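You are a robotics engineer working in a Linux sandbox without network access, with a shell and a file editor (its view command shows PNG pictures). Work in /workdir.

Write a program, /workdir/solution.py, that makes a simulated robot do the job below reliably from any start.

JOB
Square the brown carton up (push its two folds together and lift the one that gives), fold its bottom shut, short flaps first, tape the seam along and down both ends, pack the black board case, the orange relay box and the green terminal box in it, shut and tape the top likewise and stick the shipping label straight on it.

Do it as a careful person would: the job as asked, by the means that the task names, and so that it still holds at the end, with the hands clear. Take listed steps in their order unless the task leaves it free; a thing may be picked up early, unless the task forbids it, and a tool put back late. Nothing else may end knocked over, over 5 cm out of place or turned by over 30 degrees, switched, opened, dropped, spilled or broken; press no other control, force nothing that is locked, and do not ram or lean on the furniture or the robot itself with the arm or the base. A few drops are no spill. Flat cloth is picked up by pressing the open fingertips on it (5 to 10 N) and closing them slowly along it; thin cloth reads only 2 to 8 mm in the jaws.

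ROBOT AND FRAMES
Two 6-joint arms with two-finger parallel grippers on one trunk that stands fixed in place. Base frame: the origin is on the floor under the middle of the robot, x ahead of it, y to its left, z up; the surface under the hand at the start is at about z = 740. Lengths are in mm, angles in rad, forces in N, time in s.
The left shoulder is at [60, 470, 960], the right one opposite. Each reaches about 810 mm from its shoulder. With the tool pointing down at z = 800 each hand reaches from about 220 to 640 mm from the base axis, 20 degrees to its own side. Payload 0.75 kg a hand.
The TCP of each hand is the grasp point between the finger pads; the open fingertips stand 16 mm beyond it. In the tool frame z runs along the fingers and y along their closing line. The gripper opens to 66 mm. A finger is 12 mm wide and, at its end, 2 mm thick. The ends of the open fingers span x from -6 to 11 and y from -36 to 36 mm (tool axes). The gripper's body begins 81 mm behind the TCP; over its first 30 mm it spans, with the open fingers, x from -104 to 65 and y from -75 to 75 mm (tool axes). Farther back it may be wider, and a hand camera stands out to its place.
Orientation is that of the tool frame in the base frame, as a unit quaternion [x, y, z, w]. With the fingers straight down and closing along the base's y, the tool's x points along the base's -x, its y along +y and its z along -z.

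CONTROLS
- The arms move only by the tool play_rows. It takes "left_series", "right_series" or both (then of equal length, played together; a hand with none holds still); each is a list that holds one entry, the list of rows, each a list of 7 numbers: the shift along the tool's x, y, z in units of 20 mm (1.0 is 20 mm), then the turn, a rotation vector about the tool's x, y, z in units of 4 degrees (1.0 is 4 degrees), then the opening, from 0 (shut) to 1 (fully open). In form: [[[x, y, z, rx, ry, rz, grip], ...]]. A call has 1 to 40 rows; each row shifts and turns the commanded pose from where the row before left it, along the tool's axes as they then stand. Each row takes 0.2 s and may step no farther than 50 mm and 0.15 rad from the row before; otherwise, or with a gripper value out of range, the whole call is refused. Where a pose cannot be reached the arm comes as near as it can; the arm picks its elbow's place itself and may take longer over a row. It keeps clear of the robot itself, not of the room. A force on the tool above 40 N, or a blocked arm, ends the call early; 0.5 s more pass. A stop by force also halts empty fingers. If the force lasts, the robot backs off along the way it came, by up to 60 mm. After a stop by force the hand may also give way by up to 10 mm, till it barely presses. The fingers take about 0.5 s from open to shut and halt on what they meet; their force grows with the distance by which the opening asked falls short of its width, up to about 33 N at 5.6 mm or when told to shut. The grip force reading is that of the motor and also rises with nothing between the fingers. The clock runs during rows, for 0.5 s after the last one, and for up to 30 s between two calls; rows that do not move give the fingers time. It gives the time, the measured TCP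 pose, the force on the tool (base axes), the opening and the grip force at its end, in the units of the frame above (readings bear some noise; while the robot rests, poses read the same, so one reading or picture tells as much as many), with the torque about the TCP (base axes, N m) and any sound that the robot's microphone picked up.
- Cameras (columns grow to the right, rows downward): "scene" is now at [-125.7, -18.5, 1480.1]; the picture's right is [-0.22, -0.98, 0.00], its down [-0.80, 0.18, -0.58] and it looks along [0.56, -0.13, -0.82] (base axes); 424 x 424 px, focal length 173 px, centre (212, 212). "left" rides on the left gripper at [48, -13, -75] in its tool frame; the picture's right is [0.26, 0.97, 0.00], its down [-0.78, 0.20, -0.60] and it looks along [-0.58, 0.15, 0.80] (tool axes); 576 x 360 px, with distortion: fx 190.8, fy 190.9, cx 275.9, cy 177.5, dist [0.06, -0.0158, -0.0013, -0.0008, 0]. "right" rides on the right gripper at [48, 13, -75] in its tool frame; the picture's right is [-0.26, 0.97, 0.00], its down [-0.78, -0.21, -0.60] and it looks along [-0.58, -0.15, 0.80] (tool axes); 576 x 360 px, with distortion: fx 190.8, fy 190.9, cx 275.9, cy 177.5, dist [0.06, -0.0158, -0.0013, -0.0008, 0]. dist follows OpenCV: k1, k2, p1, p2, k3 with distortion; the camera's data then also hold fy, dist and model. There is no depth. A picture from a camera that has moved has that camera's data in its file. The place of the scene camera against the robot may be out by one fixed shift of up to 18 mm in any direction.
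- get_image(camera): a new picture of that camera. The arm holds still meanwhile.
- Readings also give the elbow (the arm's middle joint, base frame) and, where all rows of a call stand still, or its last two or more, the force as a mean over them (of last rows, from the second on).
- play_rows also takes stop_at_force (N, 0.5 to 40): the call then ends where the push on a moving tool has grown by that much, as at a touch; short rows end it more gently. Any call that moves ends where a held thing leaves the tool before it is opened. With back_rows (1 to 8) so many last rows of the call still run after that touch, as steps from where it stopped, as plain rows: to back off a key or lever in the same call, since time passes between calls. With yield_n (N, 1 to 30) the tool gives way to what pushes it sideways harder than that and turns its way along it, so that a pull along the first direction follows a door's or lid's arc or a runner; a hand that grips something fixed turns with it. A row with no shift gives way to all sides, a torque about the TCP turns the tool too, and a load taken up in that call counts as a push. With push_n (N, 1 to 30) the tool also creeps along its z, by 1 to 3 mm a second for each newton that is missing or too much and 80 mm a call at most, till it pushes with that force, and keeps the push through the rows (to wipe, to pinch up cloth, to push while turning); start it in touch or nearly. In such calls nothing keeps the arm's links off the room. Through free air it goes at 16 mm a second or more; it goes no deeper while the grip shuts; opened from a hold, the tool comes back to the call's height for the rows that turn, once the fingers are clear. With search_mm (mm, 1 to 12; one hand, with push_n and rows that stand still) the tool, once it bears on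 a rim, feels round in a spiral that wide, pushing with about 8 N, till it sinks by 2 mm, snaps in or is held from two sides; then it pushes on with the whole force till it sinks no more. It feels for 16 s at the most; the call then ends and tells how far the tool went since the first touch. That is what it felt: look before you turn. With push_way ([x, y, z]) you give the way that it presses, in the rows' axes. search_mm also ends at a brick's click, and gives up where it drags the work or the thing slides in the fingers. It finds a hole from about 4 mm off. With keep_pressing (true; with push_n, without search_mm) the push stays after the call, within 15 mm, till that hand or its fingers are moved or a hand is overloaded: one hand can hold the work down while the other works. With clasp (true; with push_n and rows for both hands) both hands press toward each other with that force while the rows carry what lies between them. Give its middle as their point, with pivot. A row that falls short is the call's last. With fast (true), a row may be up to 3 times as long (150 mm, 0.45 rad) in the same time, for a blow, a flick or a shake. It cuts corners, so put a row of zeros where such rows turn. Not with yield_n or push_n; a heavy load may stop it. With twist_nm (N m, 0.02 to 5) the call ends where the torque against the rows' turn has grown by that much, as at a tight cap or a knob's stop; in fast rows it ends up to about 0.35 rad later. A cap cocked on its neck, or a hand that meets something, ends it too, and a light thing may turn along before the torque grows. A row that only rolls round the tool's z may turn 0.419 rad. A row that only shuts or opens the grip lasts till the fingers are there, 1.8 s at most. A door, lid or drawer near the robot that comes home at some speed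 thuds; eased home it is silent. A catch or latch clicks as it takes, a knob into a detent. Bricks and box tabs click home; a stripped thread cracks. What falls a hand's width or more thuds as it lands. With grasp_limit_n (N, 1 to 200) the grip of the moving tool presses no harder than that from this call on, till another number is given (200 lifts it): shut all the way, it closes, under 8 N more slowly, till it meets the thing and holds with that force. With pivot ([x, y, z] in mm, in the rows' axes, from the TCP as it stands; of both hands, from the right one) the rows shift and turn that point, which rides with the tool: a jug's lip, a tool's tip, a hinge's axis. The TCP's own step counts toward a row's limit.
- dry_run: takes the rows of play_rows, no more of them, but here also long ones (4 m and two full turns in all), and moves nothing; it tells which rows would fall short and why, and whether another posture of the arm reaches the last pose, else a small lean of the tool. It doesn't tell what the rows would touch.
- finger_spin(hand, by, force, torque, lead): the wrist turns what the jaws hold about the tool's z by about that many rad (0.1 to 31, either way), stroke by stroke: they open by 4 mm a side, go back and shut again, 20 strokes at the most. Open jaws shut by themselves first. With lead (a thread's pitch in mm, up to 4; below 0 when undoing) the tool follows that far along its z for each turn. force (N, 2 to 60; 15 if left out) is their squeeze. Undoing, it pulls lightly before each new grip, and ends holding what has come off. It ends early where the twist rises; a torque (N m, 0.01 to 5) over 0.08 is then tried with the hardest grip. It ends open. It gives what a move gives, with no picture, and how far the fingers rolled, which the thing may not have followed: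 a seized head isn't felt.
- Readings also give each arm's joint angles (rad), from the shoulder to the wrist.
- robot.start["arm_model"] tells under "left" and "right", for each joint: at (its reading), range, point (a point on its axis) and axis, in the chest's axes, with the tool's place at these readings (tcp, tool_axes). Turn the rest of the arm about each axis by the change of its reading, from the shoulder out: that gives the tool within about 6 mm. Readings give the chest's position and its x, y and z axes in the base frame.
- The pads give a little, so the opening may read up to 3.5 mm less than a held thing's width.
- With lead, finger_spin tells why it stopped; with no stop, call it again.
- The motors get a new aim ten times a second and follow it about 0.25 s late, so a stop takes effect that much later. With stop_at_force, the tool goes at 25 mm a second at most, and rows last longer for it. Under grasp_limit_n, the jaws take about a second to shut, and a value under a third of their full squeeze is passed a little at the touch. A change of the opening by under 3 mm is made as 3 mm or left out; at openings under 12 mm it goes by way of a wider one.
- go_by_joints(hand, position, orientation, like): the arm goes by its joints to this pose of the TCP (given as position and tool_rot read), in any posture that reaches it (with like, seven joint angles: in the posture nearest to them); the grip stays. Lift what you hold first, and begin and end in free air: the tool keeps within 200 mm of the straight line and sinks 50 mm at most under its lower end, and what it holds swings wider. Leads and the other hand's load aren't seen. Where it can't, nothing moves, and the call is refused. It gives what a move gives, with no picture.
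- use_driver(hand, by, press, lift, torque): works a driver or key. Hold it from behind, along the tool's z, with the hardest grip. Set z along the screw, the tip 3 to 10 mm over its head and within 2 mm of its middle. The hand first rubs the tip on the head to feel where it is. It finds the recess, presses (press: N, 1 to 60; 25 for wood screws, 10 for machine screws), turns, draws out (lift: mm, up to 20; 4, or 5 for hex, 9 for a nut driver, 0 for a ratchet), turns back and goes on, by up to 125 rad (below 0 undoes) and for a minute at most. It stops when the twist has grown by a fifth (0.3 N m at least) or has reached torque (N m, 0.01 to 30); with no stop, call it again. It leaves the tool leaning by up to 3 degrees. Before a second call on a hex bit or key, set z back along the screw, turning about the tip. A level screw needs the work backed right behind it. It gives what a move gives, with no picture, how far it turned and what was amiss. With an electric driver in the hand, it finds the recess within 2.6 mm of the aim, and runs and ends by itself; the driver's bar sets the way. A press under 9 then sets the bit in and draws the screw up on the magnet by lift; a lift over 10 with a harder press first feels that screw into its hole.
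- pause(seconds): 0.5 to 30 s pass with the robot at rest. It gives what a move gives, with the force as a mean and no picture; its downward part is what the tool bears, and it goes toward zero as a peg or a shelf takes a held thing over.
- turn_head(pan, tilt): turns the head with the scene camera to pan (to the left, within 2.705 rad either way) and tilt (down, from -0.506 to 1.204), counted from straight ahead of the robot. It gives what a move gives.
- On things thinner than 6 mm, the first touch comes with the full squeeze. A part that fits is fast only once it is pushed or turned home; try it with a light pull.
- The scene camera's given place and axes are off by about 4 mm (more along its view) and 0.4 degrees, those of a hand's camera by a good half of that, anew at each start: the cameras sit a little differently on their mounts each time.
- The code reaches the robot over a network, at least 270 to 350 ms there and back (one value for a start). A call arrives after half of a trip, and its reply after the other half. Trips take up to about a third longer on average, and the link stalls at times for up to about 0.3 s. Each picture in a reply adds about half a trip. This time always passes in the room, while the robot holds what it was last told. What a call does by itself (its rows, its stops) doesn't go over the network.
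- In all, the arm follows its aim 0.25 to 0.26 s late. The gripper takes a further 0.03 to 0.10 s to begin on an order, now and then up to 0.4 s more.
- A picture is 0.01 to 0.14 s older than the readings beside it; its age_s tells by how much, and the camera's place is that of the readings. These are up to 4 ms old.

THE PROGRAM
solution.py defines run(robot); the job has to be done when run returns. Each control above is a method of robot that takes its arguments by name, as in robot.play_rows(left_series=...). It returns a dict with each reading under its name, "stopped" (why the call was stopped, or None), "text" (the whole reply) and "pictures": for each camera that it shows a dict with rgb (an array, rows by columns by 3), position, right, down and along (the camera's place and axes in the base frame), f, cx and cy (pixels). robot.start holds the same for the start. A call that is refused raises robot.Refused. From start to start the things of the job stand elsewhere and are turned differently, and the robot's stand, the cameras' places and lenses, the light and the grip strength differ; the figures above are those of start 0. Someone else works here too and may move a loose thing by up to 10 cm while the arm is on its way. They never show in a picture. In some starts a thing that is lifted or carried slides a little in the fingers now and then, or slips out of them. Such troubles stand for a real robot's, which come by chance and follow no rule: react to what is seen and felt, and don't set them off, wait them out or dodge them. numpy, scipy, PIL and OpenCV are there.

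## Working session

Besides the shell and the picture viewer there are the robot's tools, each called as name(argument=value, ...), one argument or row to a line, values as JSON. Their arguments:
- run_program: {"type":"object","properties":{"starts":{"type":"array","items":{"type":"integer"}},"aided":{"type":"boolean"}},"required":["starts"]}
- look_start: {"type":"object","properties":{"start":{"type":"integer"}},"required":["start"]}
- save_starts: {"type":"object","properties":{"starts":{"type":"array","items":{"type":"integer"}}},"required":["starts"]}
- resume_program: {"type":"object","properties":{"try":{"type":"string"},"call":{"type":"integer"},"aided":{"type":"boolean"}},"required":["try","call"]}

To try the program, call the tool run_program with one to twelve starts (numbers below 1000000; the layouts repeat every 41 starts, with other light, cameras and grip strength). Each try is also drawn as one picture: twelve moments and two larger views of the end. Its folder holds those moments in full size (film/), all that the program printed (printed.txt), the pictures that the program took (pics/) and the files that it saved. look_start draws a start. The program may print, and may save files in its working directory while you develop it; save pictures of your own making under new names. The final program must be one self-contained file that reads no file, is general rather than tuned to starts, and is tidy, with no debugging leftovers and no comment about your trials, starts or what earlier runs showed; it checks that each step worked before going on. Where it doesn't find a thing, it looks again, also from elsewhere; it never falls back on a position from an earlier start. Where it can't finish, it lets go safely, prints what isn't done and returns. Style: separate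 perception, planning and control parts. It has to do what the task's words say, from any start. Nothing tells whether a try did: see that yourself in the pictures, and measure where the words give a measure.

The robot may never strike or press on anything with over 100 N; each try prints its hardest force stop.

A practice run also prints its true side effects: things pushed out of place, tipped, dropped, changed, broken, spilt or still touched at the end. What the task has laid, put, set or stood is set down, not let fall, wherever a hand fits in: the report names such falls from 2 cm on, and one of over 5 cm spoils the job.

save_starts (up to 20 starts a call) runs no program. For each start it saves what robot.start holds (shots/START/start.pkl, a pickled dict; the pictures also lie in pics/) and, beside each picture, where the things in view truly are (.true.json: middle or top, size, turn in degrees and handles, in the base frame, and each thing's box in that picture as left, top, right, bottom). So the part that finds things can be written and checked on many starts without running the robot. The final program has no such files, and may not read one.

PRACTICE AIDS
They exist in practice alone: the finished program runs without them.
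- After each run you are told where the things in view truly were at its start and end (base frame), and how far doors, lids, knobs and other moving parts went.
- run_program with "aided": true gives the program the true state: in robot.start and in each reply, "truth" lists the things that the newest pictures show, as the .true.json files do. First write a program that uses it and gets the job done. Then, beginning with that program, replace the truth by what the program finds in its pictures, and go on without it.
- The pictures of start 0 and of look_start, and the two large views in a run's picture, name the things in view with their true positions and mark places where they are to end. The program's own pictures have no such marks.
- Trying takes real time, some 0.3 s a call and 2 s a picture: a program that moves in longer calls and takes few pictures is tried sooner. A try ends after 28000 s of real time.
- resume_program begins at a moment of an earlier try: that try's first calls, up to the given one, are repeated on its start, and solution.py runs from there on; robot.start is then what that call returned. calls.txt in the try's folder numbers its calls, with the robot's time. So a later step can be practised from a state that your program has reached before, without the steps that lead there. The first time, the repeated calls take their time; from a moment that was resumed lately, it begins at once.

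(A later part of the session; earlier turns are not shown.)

```bash
cd /workdir && cat src/job.py
```

```text
# ---------------------------------------------------------------- control: the job
class Job:
    """The steps of the job. Each looks first, so that it can be tried again from whatever state a failure has left."""

    def __init__(self, robot):
        self.rig, self.world = Rig(robot), World()
        self.eyes, self.hands = Eyes(self.rig, self.world), Hands(self.rig, self.world)
        self.left, self.right = self.rig.arms.values()
        self.layout = None
        self.gun_home = self.gun_rest = None       # where the gun belongs, and where it rests while the job lasts
        self.gun_roll = 0
        self.taken_from = None                     # where the box in a hand came from

    def steps(self):
        return ([("find the carton and learn the arms", self.calibrate), ("find the other things", self.survey),
                 ("square the carton up", self.square_up), ("stand it bottom up", self.stand_up),
                 ("fold its bottom shut", self.shut), ("tape its bottom", self.tape), ("turn it over", self.turn_over),
                 ("open it wide", self.open_wide)] + [(f"pack the {box.name}", functools.partial(self.pack, box)) for box in BOXES]
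                + [("fold its top shut", self.shut), ("tape its top", self.tape), ("put the tape gun back", self.put_gun_back),
                   ("stick the label on", self.stick_label), ("clear the hands", lambda: self.hands.park(*HANDS))])

    def run(self):
        steps = self.steps()
        for index, (_, step) in enumerate(steps):
            try:
                self.persist(step, "right", "left")
            except Trouble:
                return print("Not done:", "; ".join(what for what, _ in steps[index:]))
        print("The carton is packed, taped and labelled.")

    def persist(self, action, *hands, tries=4):
        """Try an action till it works; after each failure these hands let go and withdraw."""
        for left in reversed(range(tries)):
            try:
                return action()
            except Trouble as trouble:
                print("Trouble:", trouble)
                for way_out, hand in itertools.chain(*(((self.unload, hand), (self.hands.back_off, hand)) for hand in hands),
                                                     ((self.hands.park, hand) for hand in hands)):
                    with contextlib.suppress(Trouble):
                        way_out(hand)
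                if not left:
                    raise

    def unload(self, hand):
        """Set down what a hand still holds."""
        shape, grip = self.world.loads.get(hand, (None, None))
        if shape is GUN and self.right.holds(22):
            self.rig.move(right=(self.right.target.shifted(60 * Z), GUN_WEIGHT), pace=8)
            self.lay_gun_down()
        elif shape in BOXES and self.rig.arms[hand].holds(shape.size[1]):
            self.rig.move(**{hand: self.rig.arms[hand].target.shifted(50 * Z)}, pace=10)
            self.set_box_down(hand, shape, self.taken_from)

    # ---- looking for things
    def find(self, name, spot, hands):
        """Look till spot(view) has found it: with the scene camera, again with these hands out of the way, then with theirs."""
        if spot(self.rig.look("scene")):
            return
        self.hands.park(*hands)
        if spot(self.rig.look("scene")):
            return
        for hand in hands:
            for aside in (0, 250, 450):
                middle = vec(450, -100 - SENSE[hand] * aside, BENCH)
                if (self.hands.point_camera(hand, middle + lattice((-130, 130, 2), (-130, 130, 2), (0, 0, 1)), middle + vec(-60, 0, 330))
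                        and spot(self.rig.look(hand))):
                    return
            self.hands.park(hand)
        raise Trouble(f"the {name} is not to be seen")

    def idle(self):
        """The hands that neither hold nor press anything."""
        return [hand for hand, arm in self.rig.arms.items()
                if not (hand in self.world.loads or arm.push.any() or arm.gap > arm.opening + 1)]

    def find_thing(self, shape):
        self.find(shape.name, lambda view: self.eyes.thing(view, shape), self.idle())
        return self.world.places[shape]

    def find_carton(self, *guesses, give=5.0):
        guesses = guesses or [self.world.carton]
        self.world.carton = guesses[0]
        self.find("carton", lambda view: self.eyes.carton(view, guesses, give), self.idle())
        return self.world.carton

    def aim(self, planner, look):
        """Go to where a plan begins and look again, till what it is for is seen where the plan has it. Gives the plan."""
        plan = planner()
        for _ in range(4):
            self.hands.approach(plan)
            look()
            plan = planner()
            if all((vec(*self.rig.arms[hand].target.gap(course(plan, hand)[0][0])) < (20, 12)).all() for hand in HANDS if hand in plan[0]):
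                return plan
        raise Trouble("a thing does not stay in its place")

    def aim_at(self, shape, hand, planner):
        return self.aim(lambda: planner(self.world.places[shape]), lambda: self.eyes.closely(shape, hand) or self.find_thing(shape))

    def aim_at_carton(self, planner):
        return self.aim(lambda: planner(self.world.carton), self.find_carton)

    def calibrate(self):
        self.hands.park(*HANDS)
        self.find("flat carton", self.eyes.flat_carton, HANDS)
        views = self.eyes.views(["scene"], Carton)
        for hand in HANDS:
            for q in calibration_postures(hand, self.world.carton, self.hands.obstacles(hand)):
                self.hands.travel(hand, q, margin=50, rest=1)
                views += self.eyes.views([hand], Carton)
            self.hands.park(hand)
        self.eyes.calibrate(views)

    def survey(self):
        self.find_carton()
        for shape in THINGS:
            self.find_thing(shape)
        self.hands.park(*HANDS)
        self.eyes.bench()
        self.layout = Layout(self.world)

    # ---- small things
    def pick_box(self, hand, box, grip):
        """Take a box with that grip, or the same from its other end if it has been turned."""
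        first = self.world.places[box]

        def planner(pose):
            self.taken_from = pose @ Pose(R=rot(Z, 180 * int(pose.R[:, 0] @ first.R[:, 0] < 0)))
            if grasp_merit(hand, self.taken_from @ grip, self.world.blocks(box)) < -0.5:
                raise Trouble(f"the {box.name} is out of the {hand} hand's reach")
            return plan_picking(hand, box, self.taken_from, grip)

        self.hands.perform(self.aim_at(box, hand, planner))
        self.world.loads[hand] = box, grip
        del self.world.places[box]

    def set_box_down(self, hand, box, goal):
        self.hands.run(plan_placing(hand, box, goal, self.world.loads[hand][1]))
        del self.world.loads[hand]
        self.world.places[box] = goal

    def nudge(self, box):
        pose, (plan, goal) = self.world.places[box], self.layout.choose_nudge(box)
        self.hands.approach(plan)
        if self.find_thing(box).gap(pose)[0] < 10:
            self.hands.perform(plan[1:])
            self.world.places[box] = goal
        self.hands.park(*self.idle())

    def move_box(self, box, choose_move, good):
        """Move a box, from hand to hand if need be, till its place is good."""
        for _ in range(6):
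            pose = self.find_thing(box)
            if good(pose):
                return
            if not pick_merit(box, pose, self.world.blocks(box) + self.layout.fixed):
                self.nudge(box)
                continue
            move = choose_move()
            if move is None:
                break
            hand, grip, goal = move
            self.pick_box(hand, box, grip)
            self.set_box_down(hand, box, goal)
            self.hands.park(hand)
        raise Trouble(f"there is no good place for the {box.name}")

    def make_room(self, cloud):
        """Move the gun and the boxes out of a cloud of points."""
        if room_for(GUN, self.find_thing(GUN), cloud) < 12:
            self.slide_gun(self.layout.choose_gun_rest(self.world.places[GUN], np.vstack([cloud, self.layout.taken])))
        for box in sorted((box for box in BOXES if box in self.world.places), key=lambda box: -self.world.places[box].p[1]):
            self.persist(lambda: self.move_box(box, lambda: self.layout.choose_parking(box, cloud),
                                               lambda pose: room_for(box, pose, cloud) > 10), *HANDS, tries=3)

    def grasp_gun(self, planner):
        """The plan for a move of the gun, with the hand at its beginning."""
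        plan = self.aim_at(GUN, "right", planner)
        self.gun_home = self.gun_home or self.world.places[GUN]
        return plan

    def slide_gun(self, goal):
        for _ in range(3):
            mm, degrees = self.find_thing(GUN).gap(goal)
            if mm < 15 and degrees < 6:
                return
            self.hands.perform(self.grasp_gun(lambda gun: plan_gun_sliding(gun, goal)))
            self.world.places[GUN] = goal
            self.hands.park("right")
        raise Trouble("the tape gun does not slide to its place")

    def take_gun(self):
        self.slide_gun(self.layout.choose_gun_rest(self.find_thing(GUN), self.layout.taken))
        self.gun_roll, _ = choose_gun_roll(self.world.places[GUN], self.world.carton)
        plan = self.grasp_gun(lambda gun: plan_gun_grasp(gun, self.gun_roll) + plan_gun_lifting(gun, self.world.carton))
        self.hands.perform(plan[:-2])
        self.gun_rest = self.world.places.pop(GUN)
        self.world.loads["right"] = GUN, GUN_GRIP
        self.hands.perform(plan[-2:])

    def lay_gun_down(self):
        grip = self.world.loads["right"][1]
        self.hands.perform(plan_gun_return(self.world.carton, grip, self.gun_rest))
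        self.hands.perform(plan_gun_laying(self.gun_rest, self.eyes.gun_grip(), self.gun_roll))
        del self.world.loads["right"]
        self.world.places[GUN] = self.gun_rest

    def put_gun_back(self):
        self.slide_gun(self.gun_home)

    # ---- the carton
    def drag(self):
        """Drag the flat carton to where it can be squared."""
        for _ in range(8):
            flat = self.find_carton()
            if self.layout.suits(flat):
                return self.make_room(squaring_sweep(flat, self.layout.work))
            plan, goal = self.layout.choose_drag(flat)
            self.make_room(low(sweep(plan), shifting_sweep(flat, flat.place, goal.place)))
            self.hands.approach(plan)
            if self.find_carton().pose.gap(flat.pose)[0] < 15:
                self.hands.perform(plan[1:])
                self.world.carton = goal
            self.hands.park(*HANDS)
        raise Trouble("the flat carton does not come to its place")

    def square_up(self):
        carton = self.world.carton
        carton = self.find_carton(carton, *(carton.but(angle=angle) for angle in (2, 25, 50, 75)), give=10)
        if carton.angle < 10:
            self.drag()
        most = 143 if carton.angle < 55 else min(165, 143 + 1.5 * (88 - carton.angle))

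        def planner(carton):
            if carton.angle < 10 and not self.layout.suits(carton):
                raise Trouble("the flat carton has been moved")
            return plan_squaring(carton, most)

        if carton.angle < 76:
            self.hands.perform(self.aim_at_carton(planner))
            self.hands.park("left")
            carton = self.find_carton(squared(self.world.carton), self.world.carton, give=10)
        if abs(carton.angle - 90) > 14:
            raise Trouble(f"the carton's corner stands at {carton.angle:.0f} degrees")

    def stand_up(self):
        carton = self.world.carton
        standing = carton.but(place=self.layout.work, stance=BOTTOM_UP)
        if self.find_carton(carton, standing).stance == LYING:
            self.hands.perform(self.aim_at_carton(lambda lying: plan_standing(lying, standing)))
            if self.find_carton(standing, carton).stance == LYING:
                raise Trouble("the carton still lies")

    def bring_carton(self, place, *pinch):
        """Take the standing carton by its back flap, unless it is held so already, and bring it to a place."""
        if not self.right.holds(BOARD):
            self.find_carton()
            self.hands.perform(self.aim_at_carton(lambda carton: plan_pinching(carton, *pinch)))
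        for _ in range(3):
            carton = self.find_carton()
            goal = carton.but(place=place)
            if (vec(*carton.pose.gap(goal.pose)) < (12, 4)).all():
                return carton
            self.hands.perform(plan_shifting(carton, self.right.target, goal))
            self.world.carton = goal
        raise Trouble("the carton does not come to its place")

    def shut(self):
        """Fold the upper flaps in, the short ones first; the left hand is left pressing the long ones down."""
        def folded(**flaps):
            upper = dict(zip(("front", "right", "back", "left"), self.world.carton.upper)) | flaps
            return self.find_carton(self.world.carton.but(angle=90, upper=tuple(upper.values())), give=2)

        pinch = (25, 52, 1) if self.world.carton.stance == BOTTOM_UP else (20, 45, -1)
        self.hands.run(plan_left_flap(self.bring_carton(self.layout.work, *pinch)))
        self.hands.back_off("right", 50)
        self.hands.run(plan_right_flap(folded(left=92, back=0), self.left.target))
        self.hands.run(plan_front_flap(folded(right=90, back=38), self.left.target))
        self.hands.run(plan_back_flap(folded(front=90, back=20)))
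        self.hands.back_off("right", 90)
        folded(back=90)
        self.check_pressing()

    def check_pressing(self):
        if abs(self.left.pose.p[2] - self.left.target.p[2]) > 15:
            raise Trouble("the flaps do not lie flat")

    def tape(self):
        """Tape down the right end, along the seam and down the left end."""
        if not self.left.push.any():
            self.find_carton(self.world.carton, self.world.carton.but(upper=(45, 80, 45, 80)))
            self.hands.perform(self.aim_at_carton(plan_holding))
            self.check_pressing()
        self.persist(self.take_gun, "right", tries=3)
        carton = self.find_carton(self.world.carton.but(upper=SHUT_FLAPS), give=2)
        self.hands.perform(plan_taping_end(carton, self.eyes.gun_grip(), RIGHT))
        self.hands.perform(plan_taping_seam(carton, self.eyes.gun_grip(), RIGHT))
        self.hands.back_off("left", 75)
        carton = self.find_carton(give=2)
        self.hands.run(plan_steadying(carton, 62, 18))
        self.hands.perform(plan_taping_seam(carton, self.world.loads["right"][1], LEFT))
        grip = self.eyes.gun_grip()
        self.hands.perform(plan_taping_end(carton, grip, LEFT) + plan_gun_leaving(carton, grip))
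        self.hands.back_off("left", 75)
        self.lay_gun_down()
        self.check_tape()

    def check_tape(self):
        carton = self.find_carton(give=2)
        seam, *ends = tape_spots(carton)
        shares = {"seam": self.eyes.share("scene", seam, "tape", Carton)}
        for hand, spots in zip(HANDS, ends):
            if self.hands.point_camera(hand, spots, carton.top @ vec(240 * SENSE[hand], 0, 40)):
                shares[hand + " end"] = self.eyes.share(hand, spots, "tape", Carton)
        for where, share in shares.items():
            if share < 0.5:
                raise Trouble(f"there is no tape on the {where}")

    def turn_over(self):
        carton = self.world.carton
        if carton.stance == BOTTOM_UP and self.find_carton(carton, turned_over(carton)).stance == BOTTOM_UP:
            self.make_room(turning_sweep(self.world.carton))
            self.hands.perform(self.aim_at_carton(lambda carton: plan_turning(carton, turned_over(carton))))
            if self.find_carton(turned_over(self.world.carton), self.world.carton).stance == BOTTOM_UP:
                raise Trouble("the carton has not turned over")

    def open_wide(self):
        """Bend the front flap out, and bring the carton to where the right hand can reach into it."""
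        self.hands.park("left")
        carton = self.world.carton
        if self.find_carton(carton, carton.but(upper=(-32, 0, 0, 0))).upper[FRONT] > -20:
            self.hands.run(plan_splaying(self.bring_carton(self.layout.work, -30, 25, -1)))
            self.world.carton = self.world.carton.but(upper=(-32, 0, 0, 0))
            self.hands.park("left")
        if self.bring_carton(self.layout.pack, -30, 25, -1).upper[FRONT] > -15:
            raise Trouble("the front flap does not stay out")
        self.hands.back_off("right")

    def pack(self, box):
        def packing(pose):
            return choose_packing_grip(box, pose, self.world.blocks(box) + self.layout.fixed)

        if self.find_carton().pose.gap(self.world.carton.but(place=self.layout.pack).pose)[0] > 30:
            self.open_wide()
        self.move_box(box, lambda: self.layout.choose_handing(box), lambda pose: packing(pose)[1] > 3)
        grip = packing(self.world.places[box])[0]
        self.pick_box("right", box, grip)
        self.hands.perform(self.aim_at_carton(lambda carton: plan_packing(carton, box, grip)))
        del self.world.loads["right"]
        lid = in_carton(self.world.carton, box, grip, SLOTS[box][0], 0, 0) @ (box.size * lattice((-0.3, 0.3, 5), (-0.2, 0.2, 3), (1, 1, 1)))
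        if self.hands.point_camera("right", lid, self.world.carton.top @ (190 * Z)) and self.eyes.share("right", lid, "print") < 0.3:
            self.hands.park("right")
            if self.eyes.thing(self.rig.look("scene"), box):
                raise Trouble(f"the {box.name} is not in the carton")

    def stick_label(self):
        carton, feeder = self.find_carton(), self.find_thing(FEEDER)
        turn, _ = choose_label_turn(feeder, carton, carton.blocks())
        plan = self.aim(lambda: plan_label_taking(self.world.places[FEEDER], turn) + plan_label_laying(label_goal(carton), turn),
                        lambda: self.find_thing(FEEDER))
        self.hands.perform(plan[:len(plan_label_taking(feeder, turn))])
        self.eyes.share("left", self.left.pose @ label_grip(15, turn).inv() @ lattice((-25, 25, 5), (-25, 25, 5), (0, 0, 1)), "print")
        goal = label_goal(self.find_carton())
        plan = plan_label_laying(goal, turn)
        self.hands.approach(plan, ["right"])
        self.hands.perform(plan)
        self.hands.run(plan_steadying(self.world.carton, -45, 12))
        self.hands.perform(plan_label_pressing(goal))
        self.hands.back_off("left")
        spots = goal @ lattice((-57, 57, 5), (-38, 38, 5), (0, 0, 1))
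        if self.hands.point_camera("right", spots, goal @ (190 * Z)):
            self.eyes.share("right", spots, "print", Carton)
        self.hands.park(*HANDS)
        self.eyes.share("scene", spots, "print", Carton)


def run(robot):
    Job(robot).run()
```

```bash
cd /workdir && cat src/moves.py
```

```text
# ---------------------------------------------------------------- planning: the moves of each step
# A plan is a list of stages, each the arguments of one Rig.move. A first stage is reached through free air.
NO_PUSH = np.zeros(3)
LEVEL = vec(1, 1, 0)
GUN_WEIGHT = 5.5 * Z
SLOTS = dict(zip(BOXES, ((-66, -22), (66, 22), (0, 0))))     # where along the carton a box goes, and the hand's lean there


def leaning(toward, degrees):
    """The tool's z when the hand leans that far from upright, toward a side."""
    return -np.cos(np.radians(degrees)) * Z - np.sin(np.radians(degrees)) * toward


def slanting(*leans):
    """The tool's z when the hand leans toward several sides at once, each a side and degrees."""
    return unit(-Z - sum(np.tan(np.radians(degrees)) * toward for toward, degrees in leans))


def fingertips(point, R, pressing=NO_PUSH):
    """The tool pose with the axes R whose fingertips, pressing that way, touch the point."""
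    return Pose(point - R @ (vec(2, 0, 16) + vec(6, 2, 0) * np.tanh(4 * pressing @ R)), R)


def against(waypoints, down, share=1.0):
    """The pushes with which the other hand keeps the carton in place against those of the waypoints."""
    return [-share * LEVEL * push - down * Z for _, push in waypoints]


def plan_dragging(hand, spot, start, end):
    """A hand presses on a spot of the flat carton and draws it along."""
    first, last = (resting(*place) @ spot for place in (start, end))
    home = LEVEL * (SHOULDER[hand] - (first + last) / 2)
    R = axes(leaning(unit(home), np.interp(np.linalg.norm(home), (420, 620), (15, 42))), x=SENSE[hand] * np.cross(home, Z))
    way = [fingertips(resting(*place) @ spot, R, -Z) for place in np.linspace(start, end, 5)]
    return [{hand: (way[0].shifted(70 * Z), 0)}, {hand: [way[0].shifted(14 * Z), way[0], -8 * Z], "pace": 8},
            {hand: way[1:], "pace": 10}, {hand: [NO_PUSH, way[-1].shifted(70 * Z)], "pace": 12}]


def together(plans):
    return [functools.reduce(dict.__or__, stages) for stages in zip(*plans)]


def squared(carton):
    """What squaring makes of a lying carton."""
    return carton.but(place=place_of(resting(*carton.place) @ Pose(np.interp(carton.angle, (15, 75), (40, 0)) * X)), angle=88)


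def plan_squaring(carton, most=143):
    """Push the two folds together, lift the right one and fold it over to `most` degrees, so that it springs back to square."""
    base = resting(*carton.place)
    along, across = base.R[:, :2].T

    def stop(s, z, angle):
        return fingertips(base @ vec(s, 0, z), axes(leaning(-along, np.interp(angle, (40, 80), (25, 38))), x=-across))

    def fork(s, z):
        R = axes(leaning(along, 30), x=-across)
        return fingertips(base @ vec(s, 0, z), R).shifted(np.sign(R[2, 1]) * OPEN / 2 * R[:, 1])

    def fold(angle):
        return LENGTH / 2 + WIDTH * np.cos(np.radians(angle)), BOARD + WIDTH * np.sin(np.radians(angle))

    def stage(*angles, easing=None):
        left, right = [], []
        for angle, ease in zip(angles, easing or [1] * len(angles)):
            (s, z), shift = fold(angle), np.ptp(np.interp((carton.angle, angle), (15, 75), (0, 40)))
            force = ease * np.interp(angle, (8, 15, 25, 35, 45, 60, 85, 95), (18, 16, 12, 8, 6, 5, 5, 4))
            down = np.interp(angle, (75, 85, 95, 105, 115, 120), (0, 3, 5, 3, 2, 1)) * (easing is None)
            left.append((stop(shift - np.interp(angle, (30, 85, 115, 145), (112, 115, 215, 275)),
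                              np.interp(angle, (20, 60, 85, 115), (3, 5, 5, 135)), angle),
                         force * np.interp(angle, (75, 90), (1, 0)) * along))
            right.append((fork(s + shift, z), -force * base.R @ unit(vec(s + LENGTH / 2, 0, z)) - down * Z))
        return dict(left=None if easing else left, right=right, pace=10)

    s, z = fold(carton.angle)
    plan = [dict(left=(stop(-125, 70, carton.angle), 0), right=(fork(s + 20, z + 72), OPEN)),
            dict(left=stop(-122, 14, carton.angle), right=fork(s + 12, z + 12), pace=12),
            dict(left=stop(-120, 3, carton.angle), right=fork(s + 10, z + 0.5), pace=4, settle=True),
            dict(left=stop(-112, 3, carton.angle), right=fork(s, z + 0.5), pace=4), stage(carton.angle)]
    for angles in ((8,), (15,), (25,), (35, 45, 60), (75, 85, 95, 105, 115), np.linspace(120, most, 4)):
        if max(angles) > carton.angle:
            plan.append(stage(*(angle for angle in angles if angle > carton.angle)))
    plan.append(stage(*np.linspace(most - 8, most - 56, 5), easing=(0.75, 0.5, 0.25, 0, 0)) | dict(pace=8))
    return plan + [dict(left=stop(-220, 200, 90), right=fork(190, 190), pace=15)]


def plan_pinching(carton, along, lean, camera):
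    """The right hand takes the back flap by its faces, with its camera above (1) or below (-1)."""
    flap = carton.flap(BACK, carton.upper[BACK])
    z = flap.R @ vec(-np.sin(np.radians(lean)), -np.cos(np.radians(lean)), 0)
    tool = Pose(flap @ vec(along, FLAP - 17, 0) - 16 * z, axes(z, x=camera * flap.R[:, 1]))
    return [dict(right=(tool.shifted(30 * flap.R[:, 1]).backed(20), 30)), dict(right=tool, pace=8, settle=True),
            dict(right=0, rest=3, holds=BOARD)]


def standing_poses(carton, goal, shares, lift):
    """The carton's poses on its way from lying to standing on its open top flaps."""
    poses = [carton.pose.toward(goal.pose, share) for share in shares]
    for pose, tilt in zip(poses, np.radians(90 * np.array(shares))):
        pose.p[2] = BENCH + lift + BOTTOM_UP * np.sin(tilt) + (WIDTH / 2 + BOARD) * np.cos(tilt)
    return poses


def plan_standing(carton, goal):
    pinching = plan_pinching(carton, 25, 52, 1)
    grip = carton.pose.inv() @ pinching[1]["right"]

    def stage(shares, lift, pace):
        return dict(right=[pose @ grip for pose in standing_poses(carton, goal, shares, lift)], pace=pace)

    return pinching + [stage([0], 20, 6), stage(np.linspace(0.1, 0.5, 5), 20, 12), stage(np.linspace(0.6, 1, 5), 20, 12),
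                       stage([1], 3, 4) | dict(holds=BOARD)]


def plan_shifting(carton, tool, goal):
    """The right hand, at tool on the back flap, takes the standing carton to the goal."""
    end = goal.pose @ carton.pose.inv() @ tool
    lift = 15 * Z * (carton.stance == BOTTOM_UP)
    return [dict(right=[(tool.shifted(lift), NO_PUSH), end.shifted(lift), end], pace=8, turn=2, holds=BOARD)]


def on_flap(carton, side, fold, out, along, R, share=0.8, outside=1):
    """Fingertips on an upper flap, `out` from its crease, and the push that bends the crease that far."""
    flap = carton.flap(side, fold)
    pressing = outside * flap.R[:, 2]
    moment = share * (350 if side in (LEFT, RIGHT) else 520) * np.clip(outside * fold / 12, 0, 1)
    return fingertips(flap @ vec(along, out, -outside * BOARD / 2), R, pressing), moment / out * pressing


def from_end(carton, side, lean):
    outward = -carton.wall(side).R[:, 2]
    return axes(leaning(outward, lean), x=outward)


SHORT_FOLDS = (((0, 62, 1), (12, 62, 1), (30, 62, 1)), ((45, 60, 0.8), (60, 58, 0.8)), ((80, 52, 0.7), (97, 49, 0.6)))


def plan_left_flap(carton):
    """While the right hand holds the back flap, the left one straddles it, folds the left flap in and takes the hold over."""
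    carton = carton.but(place=place_of(carton.pose @ Pose((1.5 + WIDTH / 2 * np.cos(np.radians(carton.angle))) * X)), angle=90)

    def at(fold, out, share):
        return on_flap(carton, LEFT, fold, out, (WIDTH + BOARD) / 2, from_end(carton, LEFT, 48), share)

    ways = [[at(*fold) for fold in folds] for folds in SHORT_FOLDS]
    return ([dict(left=(at(-22, 62, 0)[0], 50))] + [dict(left=way, right=against(way, 4), pace=8) for way in ways]
            + [dict(left=0, rest=2, holds=BOARD), dict(right=(30, NO_PUSH), rest=1)])


def leaned_flap(carton, tool, fold):
    """Where a tool that pinches the upright back flap is when that has been folded so far."""
    return carton.flap(BACK, fold) @ carton.flap(BACK, 0).inv() @ tool


def plan_right_flap(carton, holder):
    """The right hand folds the right flap in; the left one, at holder, leans the back flap over both short ones."""
    def at(fold, out, share):
        return on_flap(carton, RIGHT, fold, out, np.interp(fold, (20, 70), (-15, 10)), from_end(carton, RIGHT, 45), share)

    ways = [[at(*fold) for fold in folds] for folds in SHORT_FOLDS]
    return ([dict(right=(at(-22, 62, 0)[0], 0))] + [dict(right=way, left=against(way, 7), pace=8) for way in ways]
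            + [dict(left=[(leaned_flap(carton, holder, fold), -7 * Z) for fold in (10, 20, 30, 38)], turn=3),
               dict(right=(ways[-1][-1][0].backed(90), NO_PUSH), pace=12)])


def plan_front_flap(carton, holder):
    """The right hand folds the front flap down and keeps it there; the left one lets go of the back flap."""
    outward, rightward = -carton.wall(FRONT).R[:, 2], carton.pose.R[:, 0]

    def at(fold, out, lean, share):
        z = slanting((outward, lean), (rightward, 40))
        return on_flap(carton, FRONT, fold, out, -35, axes(z, y=np.cross(z, rightward)), share)

    ready, released = at(-20, 62, 25, 0)[0], leaned_flap(carton, holder, -10)
    ways = [[at(*fold) for fold in folds] for folds in (((0, 62, 25, 1), (12, 62, 25, 1), (30, 62, 25, 1)),
                                                        ((45, 60, 22, 0.8), (60, 58, 18, 0.8)), ((75, 55, 12, 0.8), (90, 52, 8, 0.8)))]
    return ([dict(right=(ready.shifted(min(carton.upper[FRONT], 0) * (0.2 * Z - 1.3 * outward)), 0)), dict(right=ready, pace=8)]
            + [dict(right=way, left=against(way, 7), pace=8) for way in ways]
            + [dict(right=-15 * Z, left=(released, NO_PUSH)), dict(left=30, rest=1), dict(left=released.backed(80), pace=12)])


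def astride_seam(carton, fold):
    """The open left hand with one fingertip on the back flap; when that is down, the other is on the front flap."""
    flap, out = carton.flap(BACK, fold), np.interp(fold, (20, 45, 70, 90), (60, 55, 48, 42.6))
    R = from_end(carton, LEFT, 45)
    return (Pose(flap @ vec(-55, out, -BOARD / 2) - 34 * carton.pose.R[:, 1] - R @ vec(8, 0, 16), R),
            416 / out * np.clip((fold - 15) / 25, 0, 1) * flap.R[:, 2])


def plan_back_flap(carton):
    """The left hand folds the back flap down and holds both long flaps."""
    ready = astride_seam(carton, 5)[0]
    ways = [[astride_seam(carton, fold) for fold in folds] for folds in ((20, 35, 50), (65, 80, 90))]
    return ([dict(left=(ready.shifted(40 * Z), OPEN)), dict(left=ready, pace=10, settle=True)]
            + [dict(left=way, right=against(way, 15, 0.5), pace=8) for way in ways] + [dict(left=-22 * Z, right=-5 * Z)])


def plan_holding(carton):
    """The left hand presses both long flaps down, which have been folded before."""
    tool = astride_seam(carton, 90)[0]
    return [dict(left=(tool.shifted(85 * Z), OPEN)), dict(left=(tool.shifted(25 * Z), -12 * Z), pace=6),
            dict(left=(tool, -22 * Z), pace=6)]


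def plan_steadying(carton, across, force):
    """The shut left hand presses on the shut carton near a left corner."""
    R = axes(leaning(carton.pose.R @ rot(Z, -42 * (across > 0)) @ -X, 58 if across > 0 else 45), x=-Z)
    tool = fingertips(carton.top @ vec(-95, across, 0), R, -Z)
    return [dict(left=(tool.shifted(30 * Z), 0)), dict(left=tool, pace=6), dict(left=-force * Z)]


def gun_rolled(gun, roll, lift=0):
    """The gun rolled up on the edge of its side plate."""
    return gun.turned(rot(gun.R[:, 0], roll), gun @ vec(141, -62, 0)).shifted(lift * Z)


def plan_gun_grasp(gun, roll, grip=GUN_GRIP):
    tool = gun @ grip
    tool = tool.turned(rot(gun.R[:, 0], roll), tool.p).shifted(0.3 * max(roll - 6, 0) * Z)
    return [dict(right=(tool.backed(70), 42)), dict(right=tool.backed(8), pace=10, settle=True), dict(right=tool, pace=5),
            dict(right=0, rest=3, holds=22)]


def plan_gun_sliding(gun, goal):
    grasp = plan_gun_grasp(gun, 0, GUN_GRIP @ Pose(R=rot(Z, 180)))
    end = goal @ gun.inv() @ grasp[2]["right"]
    return grasp + [dict(right=(end, 2 * Z), pace=8, turn=2, holds=22), dict(right=(42, NO_PUSH), rest=2),
                    dict(right=end.backed(70), pace=12)]


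def gun_over(roller, way, pitch):
    """The gun on edge with its roller at that point, going that way; its nose points back (0), down (90) or ahead (180)."""
    nose = leaning(way, 90 - pitch)
    R = np.column_stack([nose, np.cross(np.cross(Z, way), nose), np.cross(Z, way)])
    return Pose(roller - R @ ROLLER, R)


def roller_at(carton, grip, s, z, pitch, push=(0, 0), lead=0):
    """The waypoint for the roller s along the seam, leftward, and z above it; lead makes up for the grip's give."""
    way = -carton.pose.R[:, 0]
    tool = gun_over(carton.top.p + s * way + z * Z, way, pitch) @ grip
    return tool.turned(rot(np.cross(Z, way), -lead), tool.p), GUN_WEIGHT + push[0] * way + push[1] * Z


def gun_carrying(gun, carton, grip):
    """The waypoints between the gun's place and the carton's right end; the gun stays on edge, where it pivots least."""
    lifted = gun_rolled(gun, 60, 20) @ grip
    return [(lifted, GUN_WEIGHT), lifted.turned(rot(Z, -10), lifted.p).shifted(10 * Z),
            gun_over(vec(540, -600, BENCH + 100), rot(Z, 140) @ X, 25) @ grip, roller_at(carton, grip, -220, 10, 100)]


def plan_gun_lifting(gun, carton):
    return [dict(right=[(gun_rolled(gun, roll) @ GUN_GRIP, 3 * Z) for roll in (20, 30, 45, 60)], turn=4),
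            dict(right=gun_carrying(gun, carton, GUN_GRIP) + [roller_at(carton, GUN_GRIP, -165, -8, 142)], holds=22)]


def plan_gun_return(carton, grip, gun):
    """From above the carton to just over the gun's place."""
    return [dict(right=[roller_at(carton, grip, -150, 70, 95)] + gun_carrying(gun, carton, grip)[::-1], holds=22)]


def plan_gun_laying(gun, grip, roll):
    tool = gun @ grip
    tool = tool.turned(rot(gun.R[:, 0], roll), tool.p).shifted(0.7 * roll * Z)
    return [dict(right=(gun_rolled(gun, 60, 20) @ grip, GUN_WEIGHT), pace=10), dict(right=(gun_rolled(gun, 60) @ grip, 3 * Z), pace=5),
            dict(right=[gun_rolled(gun, angle) @ grip for angle in (45, 30, 20)] + [(tool, NO_PUSH)], turn=4),
            dict(right=42, rest=2), dict(right=tool.backed(70), pace=12)]


def rolling(carton, grip, hold, *strokes, resist=True):
    """Stages for strokes of the roller, while the left hand holds the carton down and, if it resists, against them."""
    ways = [[roller_at(carton, grip, *point) for point in stroke] for stroke in strokes]
    return [dict(right=way, left=against(way, hold, resist), pace=6, turn=3, holds=22) for way in ways]


def plan_taping_end(carton, grip, side):
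    """Roll the tape down an end, then take the roller off: up onto the top at the right end, away over the blade at the left."""
    way, pitch, hold = (-1, 142, 22) if side == RIGHT else (1, 28, 18)
    depth = 62 if carton.stance == BOTTOM_UP else 52

    def pressed(z, down=3.4):
        return 124 * way, z, pitch, (-8 * way, -down), -2 * way

    leaving = ([[(-136, 7 - depth, 142), (-136, 5, 125), (-128, 24, 110), (-104, 22, 98)]] if side == RIGHT else
               [[(135, 4 - depth, 40)], [(190, 2 - depth, 70), (240, 12 - depth, 88)]])
    return ([dict(right=roller_at(carton, grip, 138 * way, -9, pitch), pace=8, turn=3, settle=True)]
            + rolling(carton, grip, hold, [(127 * way, -9, pitch), pressed(-11, 2.4)], [pressed(-17), pressed(-35)], [pressed(-depth)])
            + rolling(carton, grip, hold, *leaving))


def plan_taping_seam(carton, grip, side):
    """Roll the tape along the right or the left half of the seam."""
    if side == RIGHT:
        return rolling(carton, grip, 22, [(-104, 22, 98)], [(-104, 13, 98, (0, -3), -1), (-104, 10, 98, (0, -11), -2)],
                       [(-90, 10, 104, (3, -11))], [(5, 10, 104, (3, -11))], resist=False)
    return rolling(carton, grip, 18, [(100, 10, 104, (3, -11))], [(102, 20, 100), (125, 20, 70), (136, 5, 40), (138, -9, 28)])


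def plan_gun_leaving(carton, grip):
    return [dict(right=[roller_at(carton, grip, 200, 50, 80), roller_at(carton, grip, 100, 70, 85)], holds=22)]


def turning_pose(carton, goal, share, lift):
    """The carton on its way over: the axes that it has when upright."""
    tilt, flip = np.radians(180 * share), Pose(R=rot(X, 180))
    pose = (carton.pose @ flip).toward(goal.pose @ flip, min(1, 2.5 * share)) @ Pose(R=rot(X, 180 * share))
    pose.p[2] = BENCH + lift + (BOTTOM_UP if share < 0.5 else UPRIGHT) * abs(np.cos(tilt)) + (WIDTH / 2 + BOARD) * np.sin(tilt)
    return pose


def plan_turning(carton, goal):
    """Clasp the carton by its ends, lift it and turn it over."""
    def stage(shares, lift, push=10, gap=0, opening=OPEN, **manner):
        for hand in HANDS:
            manner[hand] = []
            for share in shares:
                hold = turning_pose(carton, goal, share, lift) @ Pose(12 * Z, rot(X, 20 * (hand == "left")))
                inward, tilt = -SENSE[hand] * hold.R[:, 0], np.radians(14 * (2 * share - 1))
                R = axes(np.cos(tilt) * inward - np.sin(tilt) * hold.R[:, 2], x=-hold.R[:, 2])
                manner[hand].append((fingertips(hold.p - (LENGTH / 2 + BOARD + gap) * inward, R, inward), opening, push * inward))
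        return manner

    return ([stage([0], 25, 0, 30), stage([0], 0, 0, 15, settle=True), stage([0], 0, 0, pace=6), stage([0], 0), stage([0], 15, pace=6)]
            + [stage(shares, 15, pace=10, turn=3) for shares in np.linspace(0.05, 1, 20).reshape(4, 5)]
            + [stage([1], 1, pace=4), stage([1], 1, 0), stage([1], 25, 0, 30, pace=8), stage([1], 90, 0, 40)])


def plan_splaying(carton):
    """While the right hand holds the back flap, the left one bends the front flap out, which makes room for packing."""
    inward = carton.wall(FRONT).R[:, 2]
    R = axes(slanting((inward, 5), (-carton.pose.R[:, 0], 46)), x=-inward)

    def way(*folds):
        return [on_flap(carton, FRONT, fold, 62, 45, R, share, -1) for fold, share in folds]

    ready = way((0, 0))[0][0].shifted(18 * inward)
    ways = [way((0, 1), (-12, 1), (-24, 1)), way((-36, 1), (-48, 1)), way((-60, 1)), way((-50, 0.4), (-35, 0), (-15, 0))]
    return ([dict(left=(ready.shifted(40 * Z), 0)), dict(left=ready, pace=10)]
            + [dict(left=points, right=against(points, 6), pace=6) for points in ways]
            + [dict(left=ways[-1][-1][0].shifted(50 * Z), right=NO_PUSH)])


def box_grip(end, lean, camera, offset, height=10):
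    """The tool's pose on a box: leaning toward an end, its camera on that side (1) or the other, offset away from that end."""
    return fingertips(vec(-end * offset, 0, height), axes(leaning(end * X, lean), x=camera * end * X))


def packing_grip(box, end):
    return box_grip(end, 22, 1, box.size[0] / 2 - 16, 12)


def plan_picking(hand, box, pose, grip):
    tool = pose @ grip
    return [{hand: (tool.shifted(65 * Z), OPEN)}, {hand: tool.shifted(28 * Z), "pace": 10, "settle": True}, {hand: tool, "pace": 6},
            {hand: 0, "rest": 2, "holds": box.size[1]}, {hand: (tool.shifted(50 * Z), 1.5 * Z), "pace": 10, "holds": box.size[1]}]


def plan_placing(hand, box, pose, grip):
    tool = pose @ grip
    return [{hand: tool.shifted(50 * Z)}, {hand: tool.shifted(12 * Z), "pace": 10, "settle": True, "holds": box.size[1]},
            {hand: tool, "pace": 4}, {hand: (OPEN, NO_PUSH), "rest": 2}, {hand: tool.shifted(65 * Z)}]


def in_carton(carton, box, grip, x, lean, lift):
    """The pose of a box that lies across the carton, x along it and rolled by lean, with the fingers near the front wall."""
    pose = Pose((0, box.size[0] / 2 - 63, 0), rot(Z, 90 * np.sign(grip.R[0, 0])))
    pose = pose.turned(rot(Y, -lean), pose @ grip @ vec(2, 0, 16))
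    lowest = points_on(placed(pose, box.hull))[:, 2].min()
    return carton.pose @ pose.shifted(vec(x, 0, lift - lowest + SUNK + BOARD / 2 - HEIGHT / 2))


def plan_packing(carton, box, grip):
    (x, lean), width = SLOTS[box], box.size[1]
    above, inside, *down = (in_carton(carton, box, grip, share * x, tilt * lean, lift) @ grip
                            for share, tilt, lift in ((0, 0, 190), (0, 0, 45), (0.5, 0.8, 25), (1, 1, 10), (1, 1, 2)))
    return [dict(right=(above, 1.5 * Z)), dict(right=inside, pace=10, holds=width), dict(right=down[:2], pace=6, turn=3),
            dict(right=down[2], pace=4), dict(right=(width + 12, NO_PUSH), rest=3), dict(right=down[2].backed(28), pace=6),
            dict(right=[inside, above], pace=12)]


def label_grip(pitch, turn):
    """The tool's pose on the label's end, fingers above and below; the hand comes from turn degrees to the left."""
    R = rot(Y, pitch) @ rot(Z, -turn) @ axes(X, x=Y)
    return fingertips(vec(14 - LABEL.size[0] / 2, 0, 0), R)


def plan_label_taking(feeder, turn):
    label = feeder @ LABEL_ON_FEEDER
    tool, out = label @ label_grip(15, turn), -label.R[:, 0]
    return [dict(left=(tool.backed(45), 24)), dict(left=tool.backed(20), pace=8, settle=True), dict(left=tool, pace=6),
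            dict(left=0, rest=3), dict(left=tool.shifted(40 * out + 12 * Z), pace=5),
            dict(left=[tool.shifted(70 * out + 55 * Z), tool.shifted(70 * out + 110 * Z)], pace=8)]


def label_goal(carton):
    return carton.top @ Pose(30 * Y)


def over_label(label, s, z, opening, force=0):
    """The right hand's fingertips z above the laid label and s along it."""
    return fingertips(label @ vec(s, 0, z), axes(leaning(label.R[:, 0], 35), x=label.R[:, 0])), opening, -force * Z


def plan_label_laying(label, turn):
    """The left hand lays the label from its drooping end on; the right one holds it while the left one slips out."""
    def held(s, z, pitch):
        return (label @ label_grip(pitch, turn)).shifted(label.R @ vec(s, 0, z))

    return ([dict(left=held(14, 75, 15), right=over_label(label, 105, 55, 50))]
            + [dict(left=held(*point), pace=5) for point in ((13, 48, 15), (7, 30, 18), (2, 15, 21), (0, 3, 23))]
            + [dict(right=[over_label(label, 40, 20, 50), over_label(label, 40, 0, 50), over_label(label, 40, 0, 50, 6)], pace=6),
               dict(right=[over_label(label, 40, 8, 50), over_label(label, 5, 12, 50), over_label(label, 5, 0, 50, 6)], pace=6),
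               dict(left=(held(0, 9, 23), 12), rest=2), dict(left=held(0, 11, 23).shifted(-35 * label.R[:, 0]), pace=4),
               dict(left=held(-80, 60, 23)), dict(right=over_label(label, 5, 25, 50))])


def plan_label_pressing(label):
    """The right hand draws its fingertips over the whole label."""
    return [dict(right=[over_label(label, -52, 12, opening), over_label(label, -52, 0, opening, 6),
                        over_label(label, 52, 0, opening, 6), over_label(label, 52, 12, opening)], pace=8)
            for opening in (64, 36, 10)] + [dict(right=over_label(label, 80, 70, OPEN))]
```

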